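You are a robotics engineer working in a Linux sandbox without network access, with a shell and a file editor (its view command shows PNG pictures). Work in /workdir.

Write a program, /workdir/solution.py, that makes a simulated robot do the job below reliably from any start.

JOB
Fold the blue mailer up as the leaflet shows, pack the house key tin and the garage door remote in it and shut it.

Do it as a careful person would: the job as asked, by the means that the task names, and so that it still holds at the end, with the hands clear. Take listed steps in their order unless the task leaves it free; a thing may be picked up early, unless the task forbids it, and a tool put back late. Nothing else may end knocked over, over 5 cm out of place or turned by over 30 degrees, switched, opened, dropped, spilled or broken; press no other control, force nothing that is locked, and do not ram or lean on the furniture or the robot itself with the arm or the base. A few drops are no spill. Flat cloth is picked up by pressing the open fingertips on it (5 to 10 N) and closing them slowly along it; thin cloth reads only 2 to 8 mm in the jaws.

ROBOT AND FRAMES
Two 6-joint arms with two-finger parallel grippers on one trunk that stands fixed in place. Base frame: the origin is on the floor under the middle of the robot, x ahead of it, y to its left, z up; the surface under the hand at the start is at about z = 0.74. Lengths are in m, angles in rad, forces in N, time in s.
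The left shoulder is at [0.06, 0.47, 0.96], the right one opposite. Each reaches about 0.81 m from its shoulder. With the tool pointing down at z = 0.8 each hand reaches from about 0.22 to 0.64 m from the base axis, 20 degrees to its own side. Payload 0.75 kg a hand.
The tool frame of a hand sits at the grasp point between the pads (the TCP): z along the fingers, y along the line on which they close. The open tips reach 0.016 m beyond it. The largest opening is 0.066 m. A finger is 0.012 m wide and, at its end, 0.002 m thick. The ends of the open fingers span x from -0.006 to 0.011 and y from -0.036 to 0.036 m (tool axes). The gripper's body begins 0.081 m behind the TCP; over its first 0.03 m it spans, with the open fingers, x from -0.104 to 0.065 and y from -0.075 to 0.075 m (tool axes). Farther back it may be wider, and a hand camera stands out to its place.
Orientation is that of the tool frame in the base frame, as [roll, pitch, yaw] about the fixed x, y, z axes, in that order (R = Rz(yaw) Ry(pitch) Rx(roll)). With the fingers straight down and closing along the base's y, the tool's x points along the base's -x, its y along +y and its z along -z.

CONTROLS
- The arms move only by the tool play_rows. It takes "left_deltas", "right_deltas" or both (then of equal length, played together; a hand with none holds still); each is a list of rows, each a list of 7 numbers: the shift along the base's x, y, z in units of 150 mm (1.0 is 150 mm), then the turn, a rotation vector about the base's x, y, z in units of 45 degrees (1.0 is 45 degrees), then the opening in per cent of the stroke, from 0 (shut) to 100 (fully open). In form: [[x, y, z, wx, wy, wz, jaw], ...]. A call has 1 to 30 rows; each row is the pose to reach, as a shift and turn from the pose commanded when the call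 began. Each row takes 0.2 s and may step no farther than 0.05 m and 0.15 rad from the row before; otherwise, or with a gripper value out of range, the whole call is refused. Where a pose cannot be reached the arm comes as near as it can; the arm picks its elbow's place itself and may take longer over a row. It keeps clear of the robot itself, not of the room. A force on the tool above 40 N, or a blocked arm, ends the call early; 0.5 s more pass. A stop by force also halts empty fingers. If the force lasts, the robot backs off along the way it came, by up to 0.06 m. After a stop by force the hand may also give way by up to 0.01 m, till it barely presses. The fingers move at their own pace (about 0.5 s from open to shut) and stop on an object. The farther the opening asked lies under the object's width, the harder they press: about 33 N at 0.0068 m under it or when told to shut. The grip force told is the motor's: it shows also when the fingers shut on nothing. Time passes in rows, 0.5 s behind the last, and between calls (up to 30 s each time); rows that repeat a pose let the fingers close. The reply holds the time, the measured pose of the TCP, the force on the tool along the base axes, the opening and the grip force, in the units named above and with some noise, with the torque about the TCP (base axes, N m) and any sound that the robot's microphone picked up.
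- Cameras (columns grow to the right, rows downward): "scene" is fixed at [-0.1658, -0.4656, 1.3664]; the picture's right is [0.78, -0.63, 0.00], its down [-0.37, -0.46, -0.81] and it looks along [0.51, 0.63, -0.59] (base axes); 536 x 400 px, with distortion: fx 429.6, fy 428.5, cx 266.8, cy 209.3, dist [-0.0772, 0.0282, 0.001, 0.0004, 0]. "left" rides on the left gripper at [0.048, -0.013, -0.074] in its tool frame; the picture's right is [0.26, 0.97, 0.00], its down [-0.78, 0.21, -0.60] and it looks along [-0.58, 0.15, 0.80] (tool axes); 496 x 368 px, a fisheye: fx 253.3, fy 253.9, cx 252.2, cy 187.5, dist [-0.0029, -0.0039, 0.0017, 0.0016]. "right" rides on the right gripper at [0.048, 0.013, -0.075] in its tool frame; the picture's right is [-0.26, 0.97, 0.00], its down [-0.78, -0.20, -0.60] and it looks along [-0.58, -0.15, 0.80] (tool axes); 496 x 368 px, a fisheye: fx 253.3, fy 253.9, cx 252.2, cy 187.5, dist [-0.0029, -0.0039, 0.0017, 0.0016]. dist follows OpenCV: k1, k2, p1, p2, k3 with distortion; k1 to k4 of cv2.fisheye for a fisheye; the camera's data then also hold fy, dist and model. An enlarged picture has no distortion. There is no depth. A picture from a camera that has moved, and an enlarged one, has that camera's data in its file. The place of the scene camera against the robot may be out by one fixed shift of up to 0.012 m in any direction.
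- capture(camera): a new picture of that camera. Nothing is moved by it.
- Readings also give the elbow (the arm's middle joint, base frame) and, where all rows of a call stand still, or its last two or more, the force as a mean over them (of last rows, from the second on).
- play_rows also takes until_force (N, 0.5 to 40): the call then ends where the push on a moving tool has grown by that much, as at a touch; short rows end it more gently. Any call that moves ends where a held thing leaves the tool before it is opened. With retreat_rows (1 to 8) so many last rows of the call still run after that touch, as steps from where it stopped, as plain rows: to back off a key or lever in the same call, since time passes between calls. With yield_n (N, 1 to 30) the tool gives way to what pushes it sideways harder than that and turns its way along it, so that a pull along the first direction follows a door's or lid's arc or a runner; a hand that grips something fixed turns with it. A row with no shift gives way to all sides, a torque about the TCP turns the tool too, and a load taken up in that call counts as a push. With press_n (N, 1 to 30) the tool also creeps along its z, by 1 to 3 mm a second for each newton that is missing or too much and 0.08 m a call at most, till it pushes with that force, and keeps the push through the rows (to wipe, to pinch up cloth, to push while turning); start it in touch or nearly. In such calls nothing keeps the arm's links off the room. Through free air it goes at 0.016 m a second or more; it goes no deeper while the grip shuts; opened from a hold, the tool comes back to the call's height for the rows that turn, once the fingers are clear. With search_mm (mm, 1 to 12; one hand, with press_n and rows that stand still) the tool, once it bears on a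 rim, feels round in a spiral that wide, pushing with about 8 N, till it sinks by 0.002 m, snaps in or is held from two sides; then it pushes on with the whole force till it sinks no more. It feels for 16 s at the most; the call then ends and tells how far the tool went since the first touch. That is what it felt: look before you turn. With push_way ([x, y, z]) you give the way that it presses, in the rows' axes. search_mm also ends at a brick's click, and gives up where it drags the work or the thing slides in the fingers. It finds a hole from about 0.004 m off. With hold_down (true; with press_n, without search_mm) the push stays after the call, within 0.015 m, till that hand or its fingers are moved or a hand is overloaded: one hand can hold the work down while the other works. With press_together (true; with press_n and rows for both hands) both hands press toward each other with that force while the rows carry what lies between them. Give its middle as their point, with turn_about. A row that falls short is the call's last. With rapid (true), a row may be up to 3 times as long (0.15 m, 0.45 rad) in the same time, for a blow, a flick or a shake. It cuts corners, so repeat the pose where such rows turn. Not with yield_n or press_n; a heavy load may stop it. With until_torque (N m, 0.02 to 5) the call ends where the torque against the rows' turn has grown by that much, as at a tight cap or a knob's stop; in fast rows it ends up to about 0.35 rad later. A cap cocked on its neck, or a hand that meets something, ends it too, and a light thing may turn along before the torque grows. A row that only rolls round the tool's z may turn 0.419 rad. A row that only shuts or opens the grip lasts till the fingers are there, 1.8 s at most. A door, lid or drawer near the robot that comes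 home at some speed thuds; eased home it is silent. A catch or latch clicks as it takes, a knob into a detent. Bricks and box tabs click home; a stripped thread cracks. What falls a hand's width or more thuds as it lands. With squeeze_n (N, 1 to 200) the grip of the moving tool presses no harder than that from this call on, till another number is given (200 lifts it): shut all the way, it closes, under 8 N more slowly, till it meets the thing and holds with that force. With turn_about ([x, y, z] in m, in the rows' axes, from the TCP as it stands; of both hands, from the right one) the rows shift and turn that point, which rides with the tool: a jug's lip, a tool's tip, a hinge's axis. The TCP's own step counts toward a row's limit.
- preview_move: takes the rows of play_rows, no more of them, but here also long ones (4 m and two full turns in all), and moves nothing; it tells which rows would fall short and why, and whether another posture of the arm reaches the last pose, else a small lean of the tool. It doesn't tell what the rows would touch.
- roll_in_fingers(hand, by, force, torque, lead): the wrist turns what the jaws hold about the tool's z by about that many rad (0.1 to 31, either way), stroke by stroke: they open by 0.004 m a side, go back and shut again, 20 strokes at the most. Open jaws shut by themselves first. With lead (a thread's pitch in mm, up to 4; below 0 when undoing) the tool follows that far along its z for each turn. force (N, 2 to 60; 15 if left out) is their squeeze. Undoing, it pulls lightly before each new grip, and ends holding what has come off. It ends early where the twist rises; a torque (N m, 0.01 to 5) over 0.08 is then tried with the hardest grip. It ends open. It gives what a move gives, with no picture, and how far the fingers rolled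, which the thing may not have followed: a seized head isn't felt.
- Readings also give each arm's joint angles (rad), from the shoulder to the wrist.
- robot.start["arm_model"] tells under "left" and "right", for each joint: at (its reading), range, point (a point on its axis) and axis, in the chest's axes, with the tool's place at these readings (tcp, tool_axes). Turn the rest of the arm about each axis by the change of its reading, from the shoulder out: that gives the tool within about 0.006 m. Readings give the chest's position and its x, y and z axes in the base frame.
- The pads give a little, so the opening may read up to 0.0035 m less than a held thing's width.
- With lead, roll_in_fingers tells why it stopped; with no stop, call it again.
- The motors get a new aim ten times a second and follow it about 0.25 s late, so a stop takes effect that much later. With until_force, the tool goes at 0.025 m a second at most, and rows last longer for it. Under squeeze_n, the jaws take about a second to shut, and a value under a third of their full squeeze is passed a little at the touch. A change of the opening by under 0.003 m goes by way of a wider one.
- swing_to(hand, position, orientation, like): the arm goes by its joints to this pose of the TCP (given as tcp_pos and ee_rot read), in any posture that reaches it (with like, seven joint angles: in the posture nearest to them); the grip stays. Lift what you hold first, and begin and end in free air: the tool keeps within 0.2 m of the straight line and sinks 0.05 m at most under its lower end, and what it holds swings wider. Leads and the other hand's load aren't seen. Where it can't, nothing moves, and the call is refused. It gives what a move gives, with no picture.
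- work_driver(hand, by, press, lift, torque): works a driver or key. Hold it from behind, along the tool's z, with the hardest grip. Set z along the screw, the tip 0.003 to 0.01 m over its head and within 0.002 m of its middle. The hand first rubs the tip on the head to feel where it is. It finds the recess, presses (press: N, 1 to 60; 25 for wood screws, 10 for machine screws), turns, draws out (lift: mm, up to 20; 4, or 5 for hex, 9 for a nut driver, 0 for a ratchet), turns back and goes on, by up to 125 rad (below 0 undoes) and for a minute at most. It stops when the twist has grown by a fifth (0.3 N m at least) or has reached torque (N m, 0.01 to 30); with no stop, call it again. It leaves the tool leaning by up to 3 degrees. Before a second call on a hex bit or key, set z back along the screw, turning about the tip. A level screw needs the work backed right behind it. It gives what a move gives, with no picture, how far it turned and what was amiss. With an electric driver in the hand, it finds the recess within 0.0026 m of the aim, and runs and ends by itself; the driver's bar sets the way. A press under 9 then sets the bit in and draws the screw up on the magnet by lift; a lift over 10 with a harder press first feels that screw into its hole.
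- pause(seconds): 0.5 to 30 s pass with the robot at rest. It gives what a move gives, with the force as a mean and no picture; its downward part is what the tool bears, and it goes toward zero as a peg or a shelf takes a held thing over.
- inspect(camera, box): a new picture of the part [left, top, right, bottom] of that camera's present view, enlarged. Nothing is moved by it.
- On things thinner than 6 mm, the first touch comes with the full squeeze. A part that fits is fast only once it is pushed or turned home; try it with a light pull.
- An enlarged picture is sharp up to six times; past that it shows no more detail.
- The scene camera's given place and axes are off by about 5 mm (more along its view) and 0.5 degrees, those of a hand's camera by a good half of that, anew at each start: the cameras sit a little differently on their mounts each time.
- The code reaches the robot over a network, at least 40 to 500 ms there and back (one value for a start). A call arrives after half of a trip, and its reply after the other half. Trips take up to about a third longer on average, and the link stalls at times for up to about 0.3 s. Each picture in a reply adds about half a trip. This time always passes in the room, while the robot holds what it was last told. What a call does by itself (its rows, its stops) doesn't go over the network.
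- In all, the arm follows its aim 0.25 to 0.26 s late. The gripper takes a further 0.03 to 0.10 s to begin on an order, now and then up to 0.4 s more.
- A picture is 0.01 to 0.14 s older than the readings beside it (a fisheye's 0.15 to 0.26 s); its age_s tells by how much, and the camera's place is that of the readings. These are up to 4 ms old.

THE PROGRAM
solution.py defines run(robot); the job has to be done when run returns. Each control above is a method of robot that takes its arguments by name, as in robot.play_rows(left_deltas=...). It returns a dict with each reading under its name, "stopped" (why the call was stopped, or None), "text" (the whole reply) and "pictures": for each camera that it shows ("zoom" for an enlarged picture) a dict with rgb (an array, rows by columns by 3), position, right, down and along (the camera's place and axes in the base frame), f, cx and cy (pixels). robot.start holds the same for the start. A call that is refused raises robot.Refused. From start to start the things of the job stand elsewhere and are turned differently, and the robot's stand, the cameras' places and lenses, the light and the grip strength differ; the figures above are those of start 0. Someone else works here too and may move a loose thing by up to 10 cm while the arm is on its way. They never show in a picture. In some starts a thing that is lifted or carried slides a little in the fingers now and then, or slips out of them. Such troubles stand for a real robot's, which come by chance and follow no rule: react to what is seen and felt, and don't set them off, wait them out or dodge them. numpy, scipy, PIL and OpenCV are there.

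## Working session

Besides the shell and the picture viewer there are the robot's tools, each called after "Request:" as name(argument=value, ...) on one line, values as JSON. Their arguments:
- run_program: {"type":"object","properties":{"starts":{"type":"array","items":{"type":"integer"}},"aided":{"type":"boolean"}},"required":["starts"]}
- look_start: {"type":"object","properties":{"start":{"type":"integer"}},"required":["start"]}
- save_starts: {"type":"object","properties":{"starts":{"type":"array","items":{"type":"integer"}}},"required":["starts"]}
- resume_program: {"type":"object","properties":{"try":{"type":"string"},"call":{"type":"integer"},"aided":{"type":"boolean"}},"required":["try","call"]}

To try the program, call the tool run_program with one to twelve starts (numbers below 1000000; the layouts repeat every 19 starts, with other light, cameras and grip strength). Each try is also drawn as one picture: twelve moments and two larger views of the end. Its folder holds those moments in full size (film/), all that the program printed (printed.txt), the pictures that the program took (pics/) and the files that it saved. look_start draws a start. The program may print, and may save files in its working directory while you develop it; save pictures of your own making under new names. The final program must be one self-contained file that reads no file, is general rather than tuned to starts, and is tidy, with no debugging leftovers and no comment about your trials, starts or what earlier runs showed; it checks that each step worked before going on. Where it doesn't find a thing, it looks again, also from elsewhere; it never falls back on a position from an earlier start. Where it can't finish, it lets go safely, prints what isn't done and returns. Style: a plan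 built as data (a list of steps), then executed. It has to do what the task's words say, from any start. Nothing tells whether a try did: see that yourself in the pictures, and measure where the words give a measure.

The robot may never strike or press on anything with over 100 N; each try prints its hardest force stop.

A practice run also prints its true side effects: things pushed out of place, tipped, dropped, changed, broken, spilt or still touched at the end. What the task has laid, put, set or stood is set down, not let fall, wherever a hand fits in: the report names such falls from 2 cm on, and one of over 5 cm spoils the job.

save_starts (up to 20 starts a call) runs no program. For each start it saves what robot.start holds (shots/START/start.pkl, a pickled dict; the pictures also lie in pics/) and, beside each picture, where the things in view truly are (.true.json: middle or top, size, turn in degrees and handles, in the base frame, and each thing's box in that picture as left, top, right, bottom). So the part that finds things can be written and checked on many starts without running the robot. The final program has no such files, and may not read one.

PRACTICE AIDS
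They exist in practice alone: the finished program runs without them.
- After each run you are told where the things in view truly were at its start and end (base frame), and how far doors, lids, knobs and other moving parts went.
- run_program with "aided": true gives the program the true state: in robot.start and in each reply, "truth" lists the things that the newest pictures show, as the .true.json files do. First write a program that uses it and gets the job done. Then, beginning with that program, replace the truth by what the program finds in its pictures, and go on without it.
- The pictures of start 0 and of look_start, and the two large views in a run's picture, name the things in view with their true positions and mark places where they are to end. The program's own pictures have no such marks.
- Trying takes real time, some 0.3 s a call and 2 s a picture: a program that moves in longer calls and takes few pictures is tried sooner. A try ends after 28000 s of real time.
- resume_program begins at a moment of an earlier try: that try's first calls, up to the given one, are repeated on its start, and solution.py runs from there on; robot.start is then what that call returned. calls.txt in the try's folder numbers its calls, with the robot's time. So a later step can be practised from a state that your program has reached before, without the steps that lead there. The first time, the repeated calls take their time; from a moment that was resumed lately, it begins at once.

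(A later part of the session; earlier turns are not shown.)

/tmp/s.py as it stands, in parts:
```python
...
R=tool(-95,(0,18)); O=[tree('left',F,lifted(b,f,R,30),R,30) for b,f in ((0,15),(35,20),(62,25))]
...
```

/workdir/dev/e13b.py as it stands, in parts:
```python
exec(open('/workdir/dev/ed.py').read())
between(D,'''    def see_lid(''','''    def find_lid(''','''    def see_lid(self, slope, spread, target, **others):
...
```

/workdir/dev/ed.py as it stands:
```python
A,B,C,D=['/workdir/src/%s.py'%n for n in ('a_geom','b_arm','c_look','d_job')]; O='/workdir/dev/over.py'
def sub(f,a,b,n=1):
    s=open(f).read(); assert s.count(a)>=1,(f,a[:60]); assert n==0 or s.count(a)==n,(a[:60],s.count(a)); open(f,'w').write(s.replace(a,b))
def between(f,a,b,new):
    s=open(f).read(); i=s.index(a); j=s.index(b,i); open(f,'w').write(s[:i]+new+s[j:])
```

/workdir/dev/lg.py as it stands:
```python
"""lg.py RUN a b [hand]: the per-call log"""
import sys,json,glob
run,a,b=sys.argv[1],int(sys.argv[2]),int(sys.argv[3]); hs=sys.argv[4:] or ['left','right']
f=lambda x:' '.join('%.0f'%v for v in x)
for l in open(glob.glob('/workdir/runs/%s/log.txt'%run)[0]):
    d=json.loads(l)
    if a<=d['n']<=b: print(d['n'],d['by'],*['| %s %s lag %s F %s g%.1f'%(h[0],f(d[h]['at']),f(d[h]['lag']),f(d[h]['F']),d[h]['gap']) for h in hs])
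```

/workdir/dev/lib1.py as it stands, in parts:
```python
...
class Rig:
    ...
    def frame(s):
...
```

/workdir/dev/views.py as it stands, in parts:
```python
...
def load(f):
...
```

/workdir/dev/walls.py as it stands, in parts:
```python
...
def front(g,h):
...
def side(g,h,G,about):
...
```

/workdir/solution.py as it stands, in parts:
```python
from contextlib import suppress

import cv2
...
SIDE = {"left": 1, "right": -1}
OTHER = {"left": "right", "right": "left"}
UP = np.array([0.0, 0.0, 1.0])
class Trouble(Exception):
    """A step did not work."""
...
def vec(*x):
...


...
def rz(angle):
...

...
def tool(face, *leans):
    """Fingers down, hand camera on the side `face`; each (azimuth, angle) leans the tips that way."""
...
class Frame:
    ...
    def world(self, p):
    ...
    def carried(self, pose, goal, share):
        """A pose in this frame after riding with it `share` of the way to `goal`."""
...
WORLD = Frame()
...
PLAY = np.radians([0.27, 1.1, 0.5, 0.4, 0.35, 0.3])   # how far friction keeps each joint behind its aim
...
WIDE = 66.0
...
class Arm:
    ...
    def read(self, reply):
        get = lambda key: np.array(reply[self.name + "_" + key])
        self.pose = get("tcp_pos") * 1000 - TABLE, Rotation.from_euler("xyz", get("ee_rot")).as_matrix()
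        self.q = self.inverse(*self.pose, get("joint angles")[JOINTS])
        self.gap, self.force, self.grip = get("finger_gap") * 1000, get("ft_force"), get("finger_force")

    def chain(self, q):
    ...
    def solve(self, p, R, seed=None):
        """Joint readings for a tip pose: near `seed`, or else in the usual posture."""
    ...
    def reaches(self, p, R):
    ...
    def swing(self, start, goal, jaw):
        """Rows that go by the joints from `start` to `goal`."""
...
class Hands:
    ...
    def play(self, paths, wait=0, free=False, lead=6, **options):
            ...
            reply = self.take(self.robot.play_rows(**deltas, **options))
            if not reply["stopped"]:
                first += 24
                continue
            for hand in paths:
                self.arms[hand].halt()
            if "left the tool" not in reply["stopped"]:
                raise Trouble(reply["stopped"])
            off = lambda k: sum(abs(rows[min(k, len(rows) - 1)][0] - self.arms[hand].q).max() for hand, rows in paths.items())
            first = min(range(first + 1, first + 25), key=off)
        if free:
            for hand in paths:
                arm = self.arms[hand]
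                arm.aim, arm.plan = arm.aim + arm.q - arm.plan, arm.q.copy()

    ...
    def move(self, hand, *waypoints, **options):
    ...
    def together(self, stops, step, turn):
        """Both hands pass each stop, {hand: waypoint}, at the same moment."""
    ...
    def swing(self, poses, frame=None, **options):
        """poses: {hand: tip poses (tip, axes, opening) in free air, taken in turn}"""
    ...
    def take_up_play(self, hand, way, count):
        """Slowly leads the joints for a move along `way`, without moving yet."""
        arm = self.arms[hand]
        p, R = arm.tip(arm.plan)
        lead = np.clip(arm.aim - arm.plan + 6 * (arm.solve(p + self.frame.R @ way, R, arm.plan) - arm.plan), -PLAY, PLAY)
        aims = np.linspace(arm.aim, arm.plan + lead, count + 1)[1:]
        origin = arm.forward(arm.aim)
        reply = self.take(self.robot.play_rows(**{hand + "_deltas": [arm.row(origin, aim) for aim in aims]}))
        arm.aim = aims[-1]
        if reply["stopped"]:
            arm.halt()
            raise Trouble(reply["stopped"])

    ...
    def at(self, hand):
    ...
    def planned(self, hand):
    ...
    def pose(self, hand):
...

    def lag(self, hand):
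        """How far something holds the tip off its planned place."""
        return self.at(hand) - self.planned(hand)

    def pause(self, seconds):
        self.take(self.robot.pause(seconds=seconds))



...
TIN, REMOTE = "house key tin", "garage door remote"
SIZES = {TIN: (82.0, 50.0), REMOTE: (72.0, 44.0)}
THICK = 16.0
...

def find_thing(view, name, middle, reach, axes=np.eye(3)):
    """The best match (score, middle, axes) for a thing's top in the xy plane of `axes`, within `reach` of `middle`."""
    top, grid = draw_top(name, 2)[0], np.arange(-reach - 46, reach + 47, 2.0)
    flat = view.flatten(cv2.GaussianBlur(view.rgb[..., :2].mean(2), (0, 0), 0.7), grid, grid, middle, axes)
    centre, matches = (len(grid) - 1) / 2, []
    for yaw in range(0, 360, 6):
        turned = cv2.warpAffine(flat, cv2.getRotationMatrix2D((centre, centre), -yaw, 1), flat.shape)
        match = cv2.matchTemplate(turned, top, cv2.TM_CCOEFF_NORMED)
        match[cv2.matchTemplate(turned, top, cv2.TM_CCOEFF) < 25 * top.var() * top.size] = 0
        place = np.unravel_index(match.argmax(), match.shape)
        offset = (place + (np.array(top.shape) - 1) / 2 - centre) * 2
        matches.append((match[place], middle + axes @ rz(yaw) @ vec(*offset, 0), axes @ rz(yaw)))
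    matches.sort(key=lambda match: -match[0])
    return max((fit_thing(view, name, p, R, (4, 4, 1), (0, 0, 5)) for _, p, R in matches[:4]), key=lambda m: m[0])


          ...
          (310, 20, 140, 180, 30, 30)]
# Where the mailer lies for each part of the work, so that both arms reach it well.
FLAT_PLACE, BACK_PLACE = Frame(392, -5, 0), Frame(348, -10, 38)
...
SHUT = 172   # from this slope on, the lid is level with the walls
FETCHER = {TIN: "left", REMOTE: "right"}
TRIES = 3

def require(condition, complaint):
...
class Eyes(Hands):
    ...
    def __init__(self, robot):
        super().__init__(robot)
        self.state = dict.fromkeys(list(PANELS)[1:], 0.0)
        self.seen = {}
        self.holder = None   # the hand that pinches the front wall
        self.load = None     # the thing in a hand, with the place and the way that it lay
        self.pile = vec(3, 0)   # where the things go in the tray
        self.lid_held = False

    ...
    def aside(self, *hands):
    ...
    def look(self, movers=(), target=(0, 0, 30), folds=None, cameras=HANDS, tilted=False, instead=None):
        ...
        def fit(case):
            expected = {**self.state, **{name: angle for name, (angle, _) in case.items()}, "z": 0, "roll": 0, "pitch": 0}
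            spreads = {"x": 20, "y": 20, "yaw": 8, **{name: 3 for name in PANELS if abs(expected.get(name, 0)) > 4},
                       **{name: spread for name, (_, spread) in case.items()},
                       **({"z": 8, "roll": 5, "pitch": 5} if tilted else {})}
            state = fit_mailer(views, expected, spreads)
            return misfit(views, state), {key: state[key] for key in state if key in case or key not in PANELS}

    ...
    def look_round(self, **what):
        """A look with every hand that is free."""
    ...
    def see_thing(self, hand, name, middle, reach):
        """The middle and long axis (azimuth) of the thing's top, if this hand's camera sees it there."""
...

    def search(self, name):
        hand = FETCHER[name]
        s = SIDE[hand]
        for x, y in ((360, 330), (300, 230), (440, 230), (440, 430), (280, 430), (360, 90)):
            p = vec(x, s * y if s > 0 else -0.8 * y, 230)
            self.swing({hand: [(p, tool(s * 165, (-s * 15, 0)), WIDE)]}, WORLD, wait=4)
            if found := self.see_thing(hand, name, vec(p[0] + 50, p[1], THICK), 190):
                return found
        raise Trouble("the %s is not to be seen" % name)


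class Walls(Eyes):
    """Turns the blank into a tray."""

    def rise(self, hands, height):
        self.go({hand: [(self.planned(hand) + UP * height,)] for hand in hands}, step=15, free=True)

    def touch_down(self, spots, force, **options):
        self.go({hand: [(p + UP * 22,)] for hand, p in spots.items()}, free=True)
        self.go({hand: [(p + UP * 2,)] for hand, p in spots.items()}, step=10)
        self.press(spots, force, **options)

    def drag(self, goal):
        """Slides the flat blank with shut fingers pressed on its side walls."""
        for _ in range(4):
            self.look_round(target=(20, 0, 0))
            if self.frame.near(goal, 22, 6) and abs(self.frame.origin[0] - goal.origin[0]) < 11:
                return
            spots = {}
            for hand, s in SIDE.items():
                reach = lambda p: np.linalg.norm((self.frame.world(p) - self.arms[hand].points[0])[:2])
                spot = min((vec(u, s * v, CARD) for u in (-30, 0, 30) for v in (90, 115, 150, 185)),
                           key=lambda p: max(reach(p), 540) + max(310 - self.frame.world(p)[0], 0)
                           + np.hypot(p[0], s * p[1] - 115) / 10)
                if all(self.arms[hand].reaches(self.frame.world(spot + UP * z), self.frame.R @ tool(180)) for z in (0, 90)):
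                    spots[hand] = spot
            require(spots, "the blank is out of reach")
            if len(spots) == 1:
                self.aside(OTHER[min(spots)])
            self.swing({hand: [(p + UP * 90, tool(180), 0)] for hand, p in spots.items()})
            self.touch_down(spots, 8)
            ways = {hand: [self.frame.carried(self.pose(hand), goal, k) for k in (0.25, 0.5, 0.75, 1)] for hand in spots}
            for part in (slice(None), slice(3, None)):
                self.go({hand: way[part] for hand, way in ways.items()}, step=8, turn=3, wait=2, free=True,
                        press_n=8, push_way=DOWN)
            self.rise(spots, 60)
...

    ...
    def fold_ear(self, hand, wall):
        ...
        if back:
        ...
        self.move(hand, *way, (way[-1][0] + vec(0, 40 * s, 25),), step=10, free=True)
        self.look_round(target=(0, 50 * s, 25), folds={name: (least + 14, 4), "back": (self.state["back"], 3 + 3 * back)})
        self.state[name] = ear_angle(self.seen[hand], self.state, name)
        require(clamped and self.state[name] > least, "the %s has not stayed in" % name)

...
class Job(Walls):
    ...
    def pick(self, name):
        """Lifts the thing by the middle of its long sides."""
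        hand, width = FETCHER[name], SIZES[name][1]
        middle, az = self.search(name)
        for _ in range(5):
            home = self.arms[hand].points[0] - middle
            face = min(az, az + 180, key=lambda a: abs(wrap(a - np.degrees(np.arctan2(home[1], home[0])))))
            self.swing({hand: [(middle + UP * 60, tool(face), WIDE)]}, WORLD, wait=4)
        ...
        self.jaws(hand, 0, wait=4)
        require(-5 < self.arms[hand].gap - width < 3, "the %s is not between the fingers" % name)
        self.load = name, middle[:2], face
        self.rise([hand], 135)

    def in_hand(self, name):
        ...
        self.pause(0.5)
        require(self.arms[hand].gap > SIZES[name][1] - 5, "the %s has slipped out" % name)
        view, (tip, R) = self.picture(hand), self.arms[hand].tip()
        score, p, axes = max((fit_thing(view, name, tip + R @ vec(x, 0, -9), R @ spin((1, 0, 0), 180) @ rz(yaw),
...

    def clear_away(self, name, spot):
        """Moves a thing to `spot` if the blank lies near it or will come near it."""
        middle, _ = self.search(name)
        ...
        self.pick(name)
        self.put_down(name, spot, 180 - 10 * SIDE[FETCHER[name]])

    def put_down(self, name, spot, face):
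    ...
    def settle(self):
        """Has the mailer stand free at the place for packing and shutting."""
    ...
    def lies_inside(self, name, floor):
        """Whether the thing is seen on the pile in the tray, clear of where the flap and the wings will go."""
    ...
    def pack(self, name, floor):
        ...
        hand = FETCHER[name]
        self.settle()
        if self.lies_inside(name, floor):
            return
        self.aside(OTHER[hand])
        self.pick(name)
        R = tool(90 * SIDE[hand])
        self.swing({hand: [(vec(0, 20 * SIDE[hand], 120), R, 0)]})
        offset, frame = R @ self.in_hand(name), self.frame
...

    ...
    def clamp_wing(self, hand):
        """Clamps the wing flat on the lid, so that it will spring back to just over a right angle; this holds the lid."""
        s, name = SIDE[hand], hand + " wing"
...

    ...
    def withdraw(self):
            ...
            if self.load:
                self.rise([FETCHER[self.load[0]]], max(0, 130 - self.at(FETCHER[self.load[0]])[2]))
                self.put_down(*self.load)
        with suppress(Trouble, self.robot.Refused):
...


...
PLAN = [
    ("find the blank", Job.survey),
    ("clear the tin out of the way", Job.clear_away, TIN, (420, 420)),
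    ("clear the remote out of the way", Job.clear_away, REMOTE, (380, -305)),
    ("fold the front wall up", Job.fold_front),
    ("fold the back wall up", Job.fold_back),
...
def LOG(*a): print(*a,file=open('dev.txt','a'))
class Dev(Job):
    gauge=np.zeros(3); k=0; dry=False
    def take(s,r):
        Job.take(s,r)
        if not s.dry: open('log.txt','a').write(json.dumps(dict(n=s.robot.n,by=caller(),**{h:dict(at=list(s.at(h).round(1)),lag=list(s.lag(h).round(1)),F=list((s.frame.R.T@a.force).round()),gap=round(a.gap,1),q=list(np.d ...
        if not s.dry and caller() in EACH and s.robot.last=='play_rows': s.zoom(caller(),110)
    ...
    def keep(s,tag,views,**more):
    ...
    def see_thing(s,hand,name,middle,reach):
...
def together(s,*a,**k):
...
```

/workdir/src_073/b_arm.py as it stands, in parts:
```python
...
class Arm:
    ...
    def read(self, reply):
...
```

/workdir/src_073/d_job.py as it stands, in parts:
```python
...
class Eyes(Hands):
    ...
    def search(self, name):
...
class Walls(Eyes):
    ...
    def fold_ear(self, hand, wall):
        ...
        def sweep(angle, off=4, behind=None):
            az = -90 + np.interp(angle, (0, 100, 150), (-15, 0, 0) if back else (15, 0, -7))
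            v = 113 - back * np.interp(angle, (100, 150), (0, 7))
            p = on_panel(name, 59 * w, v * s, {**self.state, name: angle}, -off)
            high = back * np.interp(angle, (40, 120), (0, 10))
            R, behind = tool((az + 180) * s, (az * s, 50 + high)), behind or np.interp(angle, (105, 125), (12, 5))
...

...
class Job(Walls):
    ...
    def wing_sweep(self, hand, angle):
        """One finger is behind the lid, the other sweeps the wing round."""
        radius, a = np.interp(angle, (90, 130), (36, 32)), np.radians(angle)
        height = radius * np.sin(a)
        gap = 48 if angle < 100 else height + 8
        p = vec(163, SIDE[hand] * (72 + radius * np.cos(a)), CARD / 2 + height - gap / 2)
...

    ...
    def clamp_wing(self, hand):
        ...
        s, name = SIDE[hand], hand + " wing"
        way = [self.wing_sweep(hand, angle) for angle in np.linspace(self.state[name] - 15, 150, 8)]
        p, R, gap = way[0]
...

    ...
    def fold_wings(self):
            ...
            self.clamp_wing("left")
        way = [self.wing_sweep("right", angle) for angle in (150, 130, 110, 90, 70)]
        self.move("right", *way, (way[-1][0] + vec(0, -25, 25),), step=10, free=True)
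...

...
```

```bash
cd /workdir && python3 - <<'E'
exec(open('/workdir/dev/ed.py').read())
sub(D,'np.interp(angle, (90, 130), (36, 32))','np.interp(angle, (90, 130), (34, 39))')
sub(D,'gap = 48 if angle < 100 else height + 8','gap = 46 if angle < 100 else height + 8')
sub(D,'self.state[name] - 15, 150, 8)','self.state[name] - 15, 132, 8)')
sub(D,'for angle in (150, 130, 110, 90, 70)]','for angle in (130, 110, 90, 70)]')
E
for s in 60 66 68; do echo "--- $s"; sed -n '/== 5/,/== 7/p' runs/073_start$s/dev.txt | cut -c1-150; done
```

```text
--- 60
== 5 fold_ear #145 t306
#153 v16 hold m0.01 379 17 -10 LFE=-28(-13)
#169 v17 fold_ear m0.01 376 13 -10 back=86 LFE=-27(-13) LBE=100(62)
   ear 64 true 62
!! Trouble('the left back ear has not stayed in') [('fold_ear', 1076), ('require', 769)]
#170 TRUE fail5 back=86 front=90 LBE=62 LFE=-13 lid=-58 RBE=-22 RFE=-27
== 5 fold_ear #176 t355
#180 v18 hold m0.02 376 13 -10 LFE=-28(-13)
#184 v19 hold m0.01 376 13 -10 LFE=-28(-13)
#194 v20 hold m0.01 377 10 -11 LFE=-28(-13)
#210 v21 fold_ear m0.01 374 13 -10 back=86 LFE=-28(-13)
   ear 100 true 99
== 6 fold_ear #211 t404
#220 v22 fold_ear m0.01 376 13 -11
   ear 76 true 77
== 7 fold_ear #221 t423
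--- 66
== 5 fold_ear #145 t324
#153 v16 hold m0.02 379 14 -11 LBE=-29(-16) RBE=-29(-16)
#169 v17 fold_ear m0.01 377 8 -12 back=85 LBE=100(61) RBE=-28(-16)
   ear 60 true 61
!! Trouble('the left back ear has not stayed in') [('fold_ear', 1076), ('require', 769)]
#170 TRUE fail5 back=85 front=90 LBE=61 LFE=-26 lid=-57 RBE=-16 RFE=-27
== 5 fold_ear #176 t377
#180 v18 hold m0.02 378 8 -12 RBE=-29(-16)
#184 v19 hold m0.02 377 8 -12 RBE=-26(-16)
#194 v20 hold m0.02 382 13 -11 RBE=-28(-16)
#210 v21 fold_ear m0.01 378 13 -10 back=81 RBE=-29(-16)
   ear 100 true 100
== 6 fold_ear #211 t430
#220 v22 fold_ear m0.01 381 10 -12 LFE=72(55) RBE=-29(-16)
   ear 56 true 55
!! Trouble('the left front ear has not stayed in') [('fold_ear', 1076), ('require', 769)]
#221 TRUE fail6 back=80 LBE=100 LFE=55
== 6 fold_ear #227 t459
#231 v23 hold m0.03 382 10 -11 RBE=-29(-16)
#235 v24 hold m0.01 381 9 -12 RBE=-26(-16)
#245 v25 hold m0.01 381 8 -10 RBE=-29(-15)
#254 v26 fold_ear m0.01 381 10 -10 RBE=-28(-15)
   ear 72 true 75
== 7 fold_ear #255 t504
--- 68
== 5 fold_ear #145 t359
#153 v16 hold m0.01 378 15 -11 LBE=-28(-19) RBE=-26(-16)
#169 v17 fold_ear m0.01 376 16 -10 back=84 RBE=-27(-16)
   ear 104 true 100
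== 6 fold_ear #170 t410
#179 v18 fold_ear m0.02 378 13 -11 LFE=72(55) RBE=-26(-16)
   ear 56 true 55
!! Trouble('the left front ear has not stayed in') [('fold_ear', 1076), ('require', 769)]
#180 TRUE fail6 back=84 front=90 LBE=100 LFE=55 lid=-57 RBE=-16 RFE=-32
== 6 fold_ear #186 t442
#190 v19 hold m0.01 378 13 -11 RBE=-25(-16)
#194 v20 hold m0.01 377 13 -11 RBE=-25(-16)
#204 v21 hold m0.01 377 11 -10 RBE=-26(-16)
#213 v22 fold_ear m0.01 377 12 -10 RBE=-26(-16)
   ear 72 true 73
== 7 fold_ear #214 t494
```

```bash
cd /workdir && python3 dev/lg.py 073_start60 155 167; echo; python3 dev/lg.py 073_start66 155 167; echo; python3 dev/lg.py 073_start64 $(grep "== 5" runs/073_start64/dev.txt | sed 's/.*#\([0-9]*\).*/\1/' | awk '{print $1+10, $1+22}'); grep -h "   ear" runs/07[23]_start*/dev.txt | awk '{printf "%s ", $4}'
```

```text
155 fold_ear | l 88 115 30 lag -1 -1 0 F -4 1 2 g0.2 | r -48 -50 33 lag 0 2 2 F 1 4 4 g1.7
156 fold_ear | l 85 96 13 lag 1 -1 -1 F -4 1 2 g0.2 | r -48 -51 33 lag 0 2 2 F 1 3 3 g1.7
157 fold_ear | l 33 102 14 lag -2 2 -3 F 5 -0 -4 g24.9 | r -49 -51 33 lag -0 1 1 F 1 3 4 g1.7
158 fold_ear | l 36 95 16 lag -1 2 -3 F 3 1 -1 g38.5 | r -48 -51 33 lag 0 1 1 F 1 2 4 g1.7
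159 fold_ear | l 36 86 18 lag -3 1 -5 F 4 0 -3 g44.4 | r -48 -52 32 lag 0 1 1 F 0 1 3 g1.7
160 fold_ear | l 39 79 23 lag -2 3 -4 F 2 1 -2 g44.4 | r -48 -52 33 lag 0 1 1 F -1 1 4 g1.7
161 fold_ear | l 42 73 27 lag 3 5 -0 F -1 4 1 g35.5 | r -47 -52 33 lag 1 0 1 F 0 -1 5 g1.8
162 fold_ear | l 46 70 25 lag 9 10 0 F -2 10 5 g28.8 | r -46 -52 33 lag 2 -0 1 F -1 -4 7 g1.9
163 fold_ear | l 49 67 24 lag 14 17 0 F -1 12 5 g23.1 | r -46 -53 33 lag 2 -1 1 F -1 -5 8 g2.0
164 fold_ear | l 52 67 24 lag 17 17 0 F 3 12 2 g0.0 | r -48 -54 32 lag 0 -2 1 F -3 -6 8 g2.1
165 fold_ear | l 27 121 44 lag -2 0 -2 F 4 0 -5 g27.7 | r -49 -54 32 lag -1 -2 1 F -0 -1 3 g2.0
166 fold_ear | l -66 147 170 lag 4 -1 5 F 3 -2 -0 g65.6 | r -49 -54 32 lag -0 -2 1 F -0 -1 3 g2.0
167 fold_ear | l -66 147 170 lag -0 0 0 F 4 -2 0 g65.6 | r -49 -54 32 lag -0 -1 1 F -1 0 2 g2.0

155 fold_ear | l 89 111 32 lag -0 -5 2 F 1 -1 1 g0.3 | r -47 -51 32 lag -0 2 2 F -1 2 4 g2.0
156 fold_ear | l 83 98 13 lag -1 1 -1 F -6 1 2 g0.3 | r -47 -51 32 lag -0 2 2 F 0 1 4 g2.0
157 fold_ear | l 36 104 15 lag 2 4 -2 F 6 0 -2 g24.5 | r -48 -52 31 lag -0 2 1 F -0 1 5 g2.2
158 fold_ear | l 38 97 17 lag 1 4 -1 F 5 1 -1 g38.1 | r -48 -52 31 lag -0 2 1 F -0 1 5 g1.9
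159 fold_ear | l 37 86 18 lag -0 4 -3 F 6 -0 -4 g44.9 | r -48 -52 31 lag -0 1 1 F -0 1 5 g1.9
160 fold_ear | l 37 79 22 lag -1 5 -3 F 5 1 -4 g44.9 | r -48 -52 31 lag -0 1 1 F -1 0 4 g1.9
161 fold_ear | l 41 73 29 lag 3 7 2 F -3 4 2 g36.3 | r -47 -52 31 lag 1 1 1 F -0 -2 5 g2.0
162 fold_ear | l 44 70 24 lag 8 12 2 F -3 9 6 g29.0 | r -46 -52 31 lag 1 0 1 F -1 -4 6 g2.1
163 fold_ear | l 48 67 23 lag 13 19 0 F -1 11 4 g23.6 | r -46 -53 31 lag 1 -0 1 F -1 -5 9 g2.2
164 fold_ear | l 51 66 22 lag 16 18 -0 F 1 11 2 g0.0 | r -48 -54 31 lag -0 -1 1 F -2 -6 8 g2.4
165 fold_ear | l 29 125 47 lag -0 4 0 F 4 -1 -3 g27.7 | r -48 -54 31 lag -0 -1 1 F -1 -2 5 g2.1
166 fold_ear | l -67 145 169 lag 4 -2 4 F 4 -2 -0 g65.8 | r -48 -54 31 lag -0 -1 1 F -0 -2 6 g2.1
167 fold_ear | l -67 146 169 lag -0 0 -0 F 5 -2 0 g65.8 | r -47 -54 31 lag -0 -1 1 F -1 -1 5 g2.1

179 fold_ear | l 88 115 30 lag -0 0 0 F -5 2 2 g0.0 | r -47 -46 32 lag 0 2 1 F 1 4 3 g1.8
180 fold_ear | l 83 95 14 lag 0 -2 -0 F -4 0 2 g0.0 | r -46 -46 32 lag 0 2 1 F 2 3 2 g1.8
181 fold_ear | l 35 100 16 lag 1 -0 -1 F 5 -0 -3 g25.8 | r -47 -46 32 lag 0 2 1 F 2 2 4 g1.8
182 fold_ear | l 37 93 20 lag 1 -0 2 F 3 1 -1 g39.1 | r -47 -47 32 lag 0 2 1 F 1 2 5 g1.8
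183 fold_ear | l 37 86 21 lag 0 0 2 F 1 1 -0 g45.2 | r -47 -47 32 lag 0 2 1 F 1 2 5 g1.8
184 fold_ear | l 38 77 20 lag 1 -1 -1 F 1 2 1 g45.1 | r -47 -47 32 lag 0 2 1 F 1 1 3 g1.8
185 fold_ear | l 37 72 23 lag 1 1 -1 F 0 1 1 g36.5 | r -47 -47 32 lag 0 2 1 F 1 2 3 g1.8
186 fold_ear | l 41 68 24 lag 4 4 -1 F -3 4 2 g29.2 | r -47 -47 32 lag 0 1 1 F 1 -0 4 g1.9
187 fold_ear | l 46 63 24 lag 9 6 -1 F -3 5 1 g24.1 | r -46 -48 32 lag 1 1 1 F 0 -0 6 g2.0
188 fold_ear | l 50 66 25 lag 12 8 -0 F 2 7 1 g3.8 | r -48 -48 32 lag -1 0 1 F -1 -3 7 g1.7
189 fold_ear | l 29 119 45 lag 1 -1 -2 F 3 -2 -4 g29.0 | r -49 -48 31 lag -2 1 1 F -1 -0 5 g1.6
190 fold_ear | l -64 150 171 lag 5 2 6 F 4 -2 0 g66.0 | r -49 -48 31 lag -2 1 1 F 0 1 4 g1.6
191 fold_ear | l -65 151 171 lag -1 0 1 F 3 -2 -0 g66.0 | r -49 -48 31 lag -2 1 1 F -0 1 4 g1.6
99 76 99 77 99 75 99 77 99 74 99 76 99 74 99 77 99 74 99 76 100 5 77 100 78 99 76 100 77 99 77 99 75 100 76 100 77 100 78 100 78 99 74 100 76 99 76 99 77 99 77 99 76 99 77 99 76 99 75 99 76 62 99 77 99 75 99 77 99 77 99 76 99 76 100 76 100 78 99 77 99 76 100 77 100 77 61 100 55 75 99 76 99 76 99 76 100 55 73 100 78 
```

```bash
cd /workdir && python3 dev/lg.py 073_start66 213 217; echo; python3 dev/lg.py 073_start68 172 176; echo; python3 - <<'E'
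import json,glob,re
f=lambda x:' '.join('%3.0f'%v for v in x)
for r in sorted(glob.glob('runs/07[23]_start*')):
    L={d['n']:d for d in map(json.loads,open(r+'/log.txt'))}; t=open(r+'/dev.txt').read(); o=''
    for k,h in ((6,'left'),(8,'right')):
        m=re.search(r'== %d fold_ear #(\d+).*?ear \d+ true (\d+)'%k,t,re.S); n=int(m[1]); ds=[L[i] for i in range(n,n+30) if i in L and L[i]['by']=='fold_ear']
        d=min(ds[:6],key=lambda d:abs(d[h]['at'][1])); o+=' | %s at %s lag %s F %s hold %s ->%s'%(h[0],f(d[h]['at']),f(d[h]['lag']),f(d[h]['F']),f(d['right' if h=='left' else 'left']['at']),m[2])
    print(r[-2:],o[:170])
E
```

```text
213 fold_ear | l -92 107 30 lag -1 1 -0 F -2 1 3 g0.0 | r -46 -49 34 lag -1 2 1 F -1 1 3 g2.5
214 fold_ear | l -86 87 13 lag 0 -0 -1 F -2 2 2 g0.0 | r -46 -49 34 lag -1 2 1 F -0 -0 4 g2.5
215 fold_ear | l -14 74 10 lag 12 19 -4 F -5 23 10 g0.0 | r -44 -50 33 lag 1 1 0 F -3 -10 12 g2.1
216 fold_ear | l -19 136 37 lag -1 -1 -2 F 3 -0 -2 g0.0 | r -45 -50 34 lag 1 1 0 F 1 -0 5 g2.1
217 fold_ear | l -66 149 165 lag 3 0 -0 F 2 -2 -1 g65.9 | r -45 -50 34 lag 1 1 0 F 1 -1 4 g2.1

172 fold_ear | l -89 102 31 lag 1 -3 1 F -1 2 2 g0.0 | r -46 -50 34 lag -0 2 1 F -1 -1 7 g1.7
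173 fold_ear | l -86 88 13 lag 0 1 -1 F -2 2 3 g0.0 | r -46 -50 34 lag -0 2 1 F -1 -1 8 g1.7
174 fold_ear | l -15 73 10 lag 11 18 -4 F -2 19 9 g0.0 | r -45 -51 34 lag 1 2 1 F -2 -7 15 g1.7
175 fold_ear | l -21 137 33 lag -3 0 -6 F 2 -2 -4 g0.0 | r -45 -51 34 lag 1 1 1 F -1 -2 9 g1.7
176 fold_ear | l -64 151 167 lag 4 2 2 F 3 -2 -1 g66.0 | r -45 -51 34 lag 1 1 1 F -1 -2 9 g1.7

43  | l at -28  58  13 lag  -1   3  -1 F  -1   4   3 hold -46 -50  34 ->76 | r at -27 -58  11 lag  -0  -3  -3 F  -1  -6   2 hold -47  47  35 ->77
44  | l at -25  56  12 lag   1   1  -2 F  -1   4   3 hold -44 -49  32 ->75 | r at -25 -57  10 lag   1  -2  -4 F  -3  -4   3 hold -47  46  35 ->77
46  | l at -26  56  10 lag   0   1  -4 F  -2   2   2 hold -46 -47  35 ->74 | r at -26 -57  11 lag   0  -2  -3 F  -1  -4   2 hold -46  47  35 ->76
48  | l at -26  58  11 lag   0   2  -3 F  -2   3   4 hold -45 -51  33 ->74 | r at -27 -57  10 lag  -0  -2  -4 F  -2  -5   3 hold -47  47  35 ->77
49  | l at -27  57  11 lag  -0   2  -3 F  -3   2   1 hold -46 -50  32 ->74 | r at -27 -57  10 lag  -1  -2  -4 F  -3  -3   3 hold -46  47  34 ->76
50  | l at -18  74   8 lag   9  19  -6 F  -7  27  13 hold -37 -54  30 ->5 | r at -25 -56   9 lag   2  -0  -5 F  -2  -6   3 hold -45  44  35 ->78
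51  | l at -27  56  11 lag  -0   1  -3 F  -1   3   2 hold -46 -48  33 ->76 | r at -26 -56  10 lag   1  -2  -4 F  -2  -4   2 hold -45  47  34 ->77
52  | l at -27  56  12 lag  -0   1  -2 F  -2   3   2 hold -46 -46  34 ->77 | r at -25 -56  10 lag   2  -1  -4 F  -3  -3   2 hold -45  48  34 ->75
53  | l at -25  57  10 lag   2   2  -4 F  -2   3   4 hold -46 -50  33 ->76 | r at -26 -57  10 lag   1  -2  -4 F  -4  -3   2 hold -45  47  36 ->77
54  | l at -28  59  10 lag  -2   4  -4 F  -2   3   1 hold -46 -48  32 ->78 | r at -27 -58  10 lag  -0  -3  -4 F  -3  -3   2 hold -45  47  34 ->78
55  | l at -28  59  10 lag  -1   4  -4 F  -3   3   2 hold -46 -50  31 ->74 | r at -27 -57  10 lag  -0  -2  -4 F  -2  -3   2 hold -46  47  34 ->76
56  | l at -27  57  11 lag  -0   2  -3 F  -1   4   3 hold -46 -49  34 ->76 | r at -26 -57  10 lag   0  -2  -4 F  -3  -3   2 hold -46  45  35 ->77
57  | l at -27  57  11 lag  -0   2  -3 F  -2   4   2 hold -45 -48  35 ->77 | r at -26 -56  10 lag   0  -2  -4 F  -3  -4   3 hold -46  46  34 ->76
58  | l at -26  56  10 lag   0   1  -4 F  -3   4   2 hold -46 -46  34 ->77 | r at -27 -59  11 lag  -0  -4  -3 F  -1  -3   2 hold -45  47  33 ->76
59  | l at -27  57  11 lag  -0   2  -3 F  -2   2   3 hold -45 -48  33 ->75 | r at -24 -57   9 lag   3  -2  -5 F  -3  -4   1 hold -46  48  35 ->76
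60  | l at -26  57  11 lag   0   2  -3 F  -1   4   2 hold -46 -48  36 ->77 | r at -26 -55  10 lag   0  -0  -4 F  -2  -3   3 hold -45  47  35 ->75
61  | l at -26  57  12 lag   1   2  -2 F  -3   4   2 hold -46 -49  33 ->77 | r at -28 -58  10 lag  -2  -3  -4 F  -2  -5   3 hold -42  48  35 ->77
62  | l at -27  57  11 lag  -0   2  -3 F  -1   3   2 hold -46 -48  33 ->76 | r at -27 -56  10 lag  -0  -2  -4 F  -2  -4   3 hold -45  47  34 ->76
63  | l at -25  60  12 lag   2   4  -2 F  -2   3   6 hold -44 -54  30 ->76 | r at -27 -57  11 lag  -1  -2  -3 F  -2  -5   3 hold -47  48  34 ->78
64  | l at -26  58  11 lag   1   3  -3 F  -1   3   4 hold -46 -46  32 ->77 | r at -25 -56  11 lag   1  -1  -3 F  -2  -3   2 hold -46  46  32 ->76
65  | l at -27  56  10 lag  -1   2  -4 F  -3   2   2 hold -46 -45  33 ->77 | r at -26 -57  10 lag   0  -2  -4 F  -1  -5   2 hold -45  44  37 ->77
66  | l at -14  74  10 lag  12  19  -4 F  -5  23  10 hold -44 -50  33 ->55 | r at -27 -58   9 lag  -0  -3  -5 F  -3  -3   2 hold -45  46  34 ->76
67  | l at -28  56  11 lag  -1   1  -3 F  -2   4   2 hold -46 -49  35 ->76 | r at -25 -56  10 lag   1  -1  -4 F  -1  -5   2 hold -46  49  33 ->76
68  | l at -15  73  10 lag  11  18  -4 F  -2  19   9 hold -45 -51  34 ->55 | r at -26 -57  10 lag   0  -2  -4 F  -2  -3   2 hold -47  45  36 ->78
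```

```bash
cd /workdir && python3 - <<'E'
exec(open('/workdir/dev/ed.py').read())
sub(D,'''            v = 113 - back * np.interp(angle, (100, 150), (0, 7))
''','''            v = 113 + back * np.interp(angle, (60, 105, 135, 150), (0, 2, 2, -6))
''')
sub(D,'''high = back * np.interp(angle, (40, 120), (0, 10))''','''high = np.interp(angle, (40, 120), (0, 10)) if back else 4''')
E
for f in $(grep -l "slipped out\|left the tool" runs/0{69,70,71,72,73}_start*/dev.txt); do if grep -q "slipped out" $f; then echo "--- $f"; grep -B4 -A4 "slipped out" $f | grep -v "TRUE" | cut -c1-130; fi; done | head -90
```

```text
--- runs/069_start0/dev.txt
#44 v4 garag None None
#46 v5 garag [ 302. -228.] ('err', array([ 2., -0.]), 0, 'tilt', 0)
#48 v6 garag [ 301. -228.] ('err', array([1., 1.]), 0, 'tilt', 0)
   stop #52 stopped in row 9 (right hand): the held thing left the tool; the commanded pose is now the measured one
!! Trouble('the garage door remote has slipped out') [('clear_away', 1166), ('put_down', 1171), ('in_hand', 1461)]
== 2 clear_away #60 t127
#62 v7 garag None None
#64 v8 garag [ 303. -225.] ('err', array([2., 0.]), 1, 'tilt', 0)
--- runs/069_start12/dev.txt
#313 v32 settle m0.02 370 12 -8
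#316 v33 garag [ 352. -277.] ('err', array([1., 0.]), 0, 'tilt', 0)
#318 v34 garag [ 352. -277.] ('err', array([1., 0.]), 0, 'tilt', 0)
   stop #322 stopped in row 9 (right hand): the held thing left the tool; the commanded pose is now the measured one
!! Trouble('the garage door remote has slipped out') [('pack', 1194), ('in_hand', 1461), ('in_hand', 1150)]
== 12 pack #333 t629
#337 v35 settle m0.02 369 11 -8
#340 v36 garag [ 337. -268.] ('err', array([-1.,  1.]), -1, 'tilt', 0)
--- runs/072_start48/dev.txt
#39 v2 house [379. 356.] ('err', array([4., 2.]), -1, 'tilt', 2)
#41 v3 house [379. 356.] ('err', array([4., 2.]), -1, 'tilt', 2)
#43 v4 house [380. 356.] ('err', array([4., 2.]), 0, 'tilt', 2)
   stop #46 stopped in row 8 (left hand): the held thing left the tool; the commanded pose is now the measured one
!! Trouble('the house key tin has slipped out') [('clear_away', 1193), ('put_down', 1198), ('in_hand', 1544)]
== 1 clear_away #54 t116
#56 v5 house [382. 354.] ('err', array([4., 2.]), -1, 'tilt', 2)
#58 v6 house [383. 354.] ('err', array([4., 2.]), -1, 'tilt', 2)
--- runs/072_start54/dev.txt
#383 v55 garag [ 382. -306.] ('err', array([0., 0.]), 0, 'tilt', 0)
#385 v56 garag [ 383. -306.] ('err', array([ 1., -0.]), -1, 'tilt', 0)
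#387 v57 garag [ 383. -307.] ('err', array([ 1., -0.]), -1, 'tilt', 0)
   stop #390 stopped in row 9 (right hand): the held thing left the tool; the commanded pose is now the measured one
!! Trouble('the garage door remote has slipped out') [('pack', 1232), ('in_hand', 1544), ('in_hand', 1177)]
== 12 pack #401 t813
#405 v58 settle m0.02 371 8 -10 lid=-57
#406 v59 garag None None
--- runs/073_start67/dev.txt
#58 v7 garag [ 398. -263.] ('err', array([-5.,  1.]), -1, 'tilt', 0)
#60 v8 garag [ 398. -263.] ('err', array([-5.,  1.]), -1, 'tilt', 0)
#62 v9 garag [ 398. -262.] ('err', array([-5.,  1.]), -1, 'tilt', 0)
   stop #65 stopped in row 8 (right hand): the held thing left the tool; the commanded pose is now the measured one
!! Trouble('the garage door remote has slipped out') [('clear_away', 1194), ('put_down', 1199), ('in_hand', 1559)]
== 2 clear_away #73 t145
#75 v10 garag [ 393. -257.] ('err', array([-6.,  1.]), -1, 'tilt', 0)
#77 v11 garag [ 393. -257.] ('err', array([-5.,  1.]), -1, 'tilt', 0)
```

```bash
cd /workdir && python3 - <<'E'
exec(open('/workdir/dev/ed.py').read())
import re
sub(A,'from contextlib import suppress\n','''"""Folds the mailer, packs the tin and the remote in it and shuts it.

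The hand cameras find the flat blank, which also serves to calibrate both arms. A model of the mailer is fitted
to new pictures round each step. Card springs back, so each crease is folded well past the angle that it is to
keep. The steps are listed in PLAN at the end of this file.
"""
from contextlib import suppress
''')
for f in (A,D):
    s=open(f).read(); s=re.sub(r'\bbetween\(', 'astride(', s); open(f,'w').write(s)
sub(B,'''        self.gap, self.force, self.grip = get("finger_gap") * 1000, get("ft_force"), get("finger_force")
''','''        self.gap = get("finger_gap") * 1000
''')
between(B,'    def lag(self','    def pause(self','')
sub(O,"class Dev(Job):\n","class Dev(Job):\n    def lag(s,h): return s.at(h)-s.planned(h)\n")
sub(O,"s.frame.R.T@a.force","s.frame.R.T@np.array(r[h+'_ft_force'])")
sub(O,"FETCHER[name]","s.fetcher[name]")
sub(C,'''def find_thing(view, name, middle, reach, axes=np.eye(3)):
    """The best match (score, middle, axes) for a thing's top in the xy plane of `axes`, within `reach` of `middle`."""''','''def find_thing(view, name, middle, reach):
    """The best match (score, middle, axes) for a thing's level top within `reach` of `middle`."""''')
sub(C,'grid, grid, middle, axes)','grid, grid, middle)')
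sub(C,'middle + axes @ rz(yaw) @ vec(*offset, 0), axes @ rz(yaw)))','middle + rz(yaw) @ vec(*offset, 0), rz(yaw)))')
sub(D,'FETCHER = {TIN: "left", REMOTE: "right"}\n','')
sub(D,'''# Where the mailer lies for each''','''# Views for finding the things: x, distance to the hand's own side.
SEARCH = [(360, 330), (300, 230), (440, 230), (440, 430), (280, 430), (360, 90)]
# Where the mailer lies for each''')
sub(D,'''        self.load = None     # the thing''','''        self.fetcher = {TIN: "left", REMOTE: "right"}   # the hand that looks for each thing first
        self.load = None     # the thing''')
between(D,'    def search(self','\n\nclass Walls','''    def search(self, name):
        """Looks for the thing from one place after another. The hand that sees it will fetch it."""
        for hand in (self.fetcher[name], OTHER[self.fetcher[name]]):
            s = SIDE[hand]
            for x, y in SEARCH:
                p = vec(x, y if s > 0 else -0.8 * y, 230)
                self.swing({hand: [(p, tool(s * 165, (-s * 15, 0)), WIDE)]}, WORLD, wait=4)
                if found := self.see_thing(hand, name, vec(p[0] + 50, p[1], THICK), 190):
                    self.fetcher[name] = hand
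                    return found
            self.aside(hand)
        raise Trouble("the %s is not to be seen" % name)
''')
sub(D,'tool(s * 165, (-s * 15, 0))','tool(s * 165)')
sub(D,'''        hand, width = FETCHER[name], SIZES[name][1]
        middle, az = self.search(name)
        for _ in range(5):
''','''        middle, az = self.search(name)
        for _ in range(5):
            hand = self.fetcher[name]
''')
sub(D,'''        require(-5 < self.arms[hand].gap - width < 3, "the %s is not between the fingers" % name)
        self.load = name, middle[:2], face
        self.rise([hand], 135)
''','''        self.check_held(name)
        self.rise([hand], 135)
        self.check_held(name)
        self.load = name, middle[:2], face

    def check_held(self, name):
        require(-5 < self.arms[self.fetcher[name]].gap - SIZES[name][1] < 3, "the %s is not between the fingers" % name)
''')
sub(D,'''        require(self.arms[hand].gap > SIZES[name][1] - 5, "the %s has slipped out" % name)
''','''        self.check_held(name)
''',2)
sub(D,'''    def clear_away(self, name, spot):
        """Moves a thing to `spot` if the blank lies near it or will come near it."""''','''    def clear_away(self, name, spots):
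        """Moves a thing to the spot on its side if the blank lies near it or will come near it."""''')
sub(D,'''        self.put_down(name, spot, 180 - 10 * SIDE[FETCHER[name]])
''','''        hand = self.fetcher[name]
        self.put_down(name, spots[hand], 180 - 10 * SIDE[hand])
''')
sub(D,'''        hand = FETCHER[name]
        self.settle()
        if self.lies_inside(name, floor):
            return
        self.aside(OTHER[hand])
        self.pick(name)
''','''        self.settle()
        if self.lies_inside(name, floor):
            return
        self.aside(OTHER[self.fetcher[name]])
        self.pick(name)
        hand = self.fetcher[name]
''')
sub(D,'''                self.rise([FETCHER[self.load[0]]], max(0, 130 - self.at(FETCHER[self.load[0]])[2]))
''','''                hand = self.fetcher[self.load[0]]
                self.rise([hand], max(0, 130 - self.at(hand)[2]))
''')
s=open(D).read().replace('FETCHER[','self.fetcher['); open(D,'w').write(s)
sub(D,'Job.clear_away, TIN, (420, 420))','Job.clear_away, TIN, {"left": (420, 420), "right": (490, -305)})')
sub(D,'Job.clear_away, REMOTE, (380, -305))','Job.clear_away, REMOTE, {"left": (310, 440), "right": (380, -305)})')
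E
./mk final; python3 -m pyflakes solution.py 2>&1 | head; awk 'length>120{print FILENAME": "FNR": "length}' solution.py; python3 - <<'E'
import ast,re
s=open('/workdir/solution.py').read(); t=ast.parse(s)
for n in ast.walk(t):
    if isinstance(n,ast.FunctionDef) and len(re.findall(r'\b%s\b'%n.name,s))<2: print('unused',n.name)
for n in t.body:
    if isinstance(n,ast.Assign):
        for x in ast.walk(n.targets[0]):
            if isinstance(x,ast.Name) and len(re.findall(r'\b%s\b'%x.id,s))<2: print('unused',x.id)
E
grep -n "#" solution.py | grep -v -- "-----" | cut -c1-150
```

```text
python3.13: No module named pyflakes
solution.py: 208: 124
solution.py: 365: 126
solution.py: 413: 121
solution.py: 810: 122
solution.py: 892: 124
solution.py: 899: 121
solution.py: 1039: 121
solution.py: 1081: 122
solution.py: 1253: 121
solution.py: 1315: 122
unused run
14:# Lengths are in mm and angles in degrees, except for joint angles (rad).
15:# World: the robot's base frame with z = 0 on the table.
16:# Mailer frame: origin under the middle of its base, u toward the lid, v to the left.
204:PLAY = np.radians([0.27, 1.1, 0.5, 0.4, 0.35, 0.3])   # how far friction keeps each joint behind its aim
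208:FLIP = np.radians([[15, -5, 122, -90, bend, 48] for bend in (22, -22)])   # the left arm's joints, its wrist almost straight
753:# Views for calibrating: x, distance to the hand's own side, z, camera side, lean azimuth, lean.
757:# Views for finding the things: x, distance to the hand's own side.
759:# Where the mailer lies for each part of the work, so that both arms reach it well.
763:HIGH_VIEW = vec(-55, -115, 200), tool(-105, (75, 20))   # for the right camera, of the lid
765:WING_AXES = {"left": edge_grip(0, 0, -98, -1)[1], "right": edge_grip(0, 0, 130, 1)[1]}   # how each hand takes the lid
766:SHUT = 172   # from this slope on, the lid is level with the walls
782:        self.holder = None   # the hand that pinches the front wall
783:        self.fetcher = {TIN: "left", REMOTE: "right"}   # the hand that looks for each thing first
784:        self.load = None     # the thing in a hand, with the place and the way that it lay
785:        self.pile = vec(3, 0)   # where the things go in the tray
1253:        self.move(hand, at(np.clip(17 + offset[2], floor + 3, floor + 7)), step=8)   # lower, the fingers splay the walls
```

```bash
cd /workdir && python3 - <<'E'
exec(open('/workdir/dev/ed.py').read())
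sub(D,'''        self.rise([hand], 135)
        self.check_held(name)
        self.load = name, middle[:2], face
''','''        self.load = name, middle[:2], face
        self.rise([hand], 135)
        self.check_held(name)
''')
sub(B,'''FLIP = np.radians([[15, -5, 122, -90, bend, 48] for bend in (22, -22)])   # the left arm's joints, its wrist almost straight
''','''FLIP = np.radians([[15, -5, 122, -90, bend, 48] for bend in (22, -22)])   # the left wrist, either side of straight
''')
sub(B,'''            off = lambda k: sum(abs(rows[min(k, len(rows) - 1)][0] - self.arms[hand].q).max() for hand, rows in paths.items())
''','''            off = lambda k: sum(abs(rows[min(k, len(rows) - 1)][0] - self.arms[hand].q).max()
                                for hand, rows in paths.items())
''')
sub(B,'''        lead = np.clip(arm.aim - arm.plan + 6 * (arm.solve(p + self.frame.R @ way, R, arm.plan) - arm.plan), -PLAY, PLAY)
''','''        ahead = arm.solve(p + self.frame.R @ way, R, arm.plan)
        lead = np.clip(arm.aim - arm.plan + 6 * (ahead - arm.plan), -PLAY, PLAY)
''')
sub(D,'''            expected = {**self.state, **{name: angle for name, (angle, _) in case.items()}, "z": 0, "roll": 0, "pitch": 0}
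''','''            expected = {**self.state, **{name: angle for name, (angle, _) in case.items()},
                        "z": 0, "roll": 0, "pitch": 0}
''')
sub(D,'''                if all(self.arms[hand].reaches(self.frame.world(spot + UP * z), self.frame.R @ tool(180)) for z in (0, 90)):
''','''                if all(self.arms[hand].reaches(self.frame.world(spot + UP * z), self.frame.R @ tool(180))
                       for z in (0, 90)):
''')
sub(D,'''            ways = {hand: [self.frame.carried(self.pose(hand), goal, k) for k in (0.25, 0.5, 0.75, 1)] for hand in spots}
''','''            ways = {hand: [self.frame.carried(self.pose(hand), goal, k / 4) for k in range(1, 5)] for hand in spots}
''')
sub(D,'''        self.look_round(target=(0, 50 * s, 25), folds={name: (least + 14, 4), "back": (self.state["back"], 3 + 3 * back)})
''','''        self.look_round(target=(0, 50 * s, 25),
                        folds={name: (least + 14, 4), "back": (self.state["back"], 3 + 3 * back)})
''')
sub(D,'''        self.move(hand, at(np.clip(17 + offset[2], floor + 3, floor + 7)), step=8)   # lower, the fingers splay the walls
''','''        self.move(hand, at(np.clip(17 + offset[2], floor + 3, floor + 7)), step=8)   # keeps the fingers off the walls
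''')
sub(D,'''"""Clamps the wing flat on the lid, so that it will spring back to just over a right angle; this holds the lid."""''','''"""Clamps the wing flat on the lid, from where it will spring back to about square. This holds the lid."""''')
E
./mk final; awk 'length>120{print FILENAME": "FNR": "$0}' solution.py; ./mk; timeout 300 python3 dev/dry.py 2>&1 | cut -c1-170 | tail -42; rm -f dev.txt
```

```text
solution.py: 1043:         self.together([{"right": front(roll * tilt), "left": corner(back, slope, roll * tilt)} for back, slope, roll in (
== 6 fold_ear
#111 fold_ear:1075 (3 rows)  l q[  36   30  134  120   45 -164] q5min 45 
#112 fold_ear:1076 (3 rows)  l q[  39   34  131  124   44 -165] q5min 44 
#113 fold_ear:1078 (21 rows)  l q[  34   44  101   80   52 -137] q5min 44 
== 7 fold_ear
#136 steer:384 (1 rows)  r.bar/right wing=4@1
#137 fold_ear:1081 (17 rows)  r.bar/right wing=4@1
== 8 fold_ear
#152 fold_ear:1075 (3 rows)  r q[  46   31  132  136   41 -166] q5min 40 
#153 fold_ear:1076 (3 rows)  r q[  48   35  128  138   40 -166] q5min 40 
#154 fold_ear:1078 (21 rows)  r q[  39   45  101   87   46 -135] q5min 40 
== 9 fold_side
#176 seat:1149 (10 rows)  l.d405/r.wrist=-2@9
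#177 seat:1152 (3 rows)  l.d405/r.wrist=-2@1
#178 seat:1153 (6 rows)  r.d405/flap=3@1 l.d405/r.wrist=-2@1
#180 seat:1149 (10 rows)  l.d405/r.wrist=-2@9
#181 seat:1152 (3 rows)  l.d405/r.wrist=-2@1
#182 seat:1153 (6 rows)  r.d405/flap=3@1 l.d405/r.wrist=-2@1
#184 seat:1149 (10 rows)  l.d405/r.wrist=-2@9
#185 seat:1152 (3 rows)  l.d405/r.wrist=-2@1
#186 seat:1153 (6 rows)  r.d405/flap=3@1 l.d405/r.wrist=-2@1
== 10 fold_side
#213 seat:1149 (10 rows)  l.wrist/r.d405=1@9
#214 seat:1152 (3 rows)  l.wrist/r.d405=1@1
#215 seat:1153 (6 rows)  l.d405/flap=3@1 l.wrist/r.d405=0@1
#217 seat:1149 (10 rows)  l.wrist/r.d405=1@9
#218 seat:1152 (3 rows)  l.wrist/r.d405=1@1
#219 seat:1153 (6 rows)  l.d405/flap=3@1 l.wrist/r.d405=0@1
#221 seat:1149 (10 rows)  l.wrist/r.d405=1@9
#222 seat:1152 (3 rows)  l.wrist/r.d405=1@1
#223 seat:1153 (6 rows)  l.d405/flap=3@1 l.wrist/r.d405=0@1
== 11 pack
== 12 pack
== 13 fold_wings
flip [ 15.  -5.   0. 122. -90. -22.  48.]
== 14 tuck
#315 steer:384 (2 rows)  r.bar/flap=-1@2
#316 push_flap_in:1400 (14 rows)  r.bar/flap=-1@13
#317 push_flap_in:1404 (9 rows)  r.bar/flap=2@1
== 15 shut
== 16 square_up
time 766 s, 342 calls
```

```bash
cd /workdir && python3 - <<'E'
exec(open('/workdir/dev/ed.py').read())
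between(D,'        self.together([{"right": front(roll * tilt)','        p, R = corner(150, 48)','''        stages = ((15, 25, 0.8), (30, 42, 0.4), (45, 50, 0.1), (60, 52, 0), (75, 52, 0), (90, 52, 0), (105, 52, 0),
                  (120, 50, 0), (135, 49, 0), (150, 48, 0))
        self.together([{"right": front(roll * tilt), "left": corner(back, slope, roll * tilt)}
                       for back, slope, roll in stages if back > first[0] + 8], step=8, turn=4)
''')
E
./mk; timeout 300 python3 dev/dry.py 2>&1 | tail -1; rm -f dev.txt; ./mk final; cp -r src src_074; cp solution.py final_074.py; python3 -c "import ast;ast.parse(open('solution.py').read())"; wc solution.py
```

```text
time 766 s, 342 calls
 1518  9426 75120 solution.py
```

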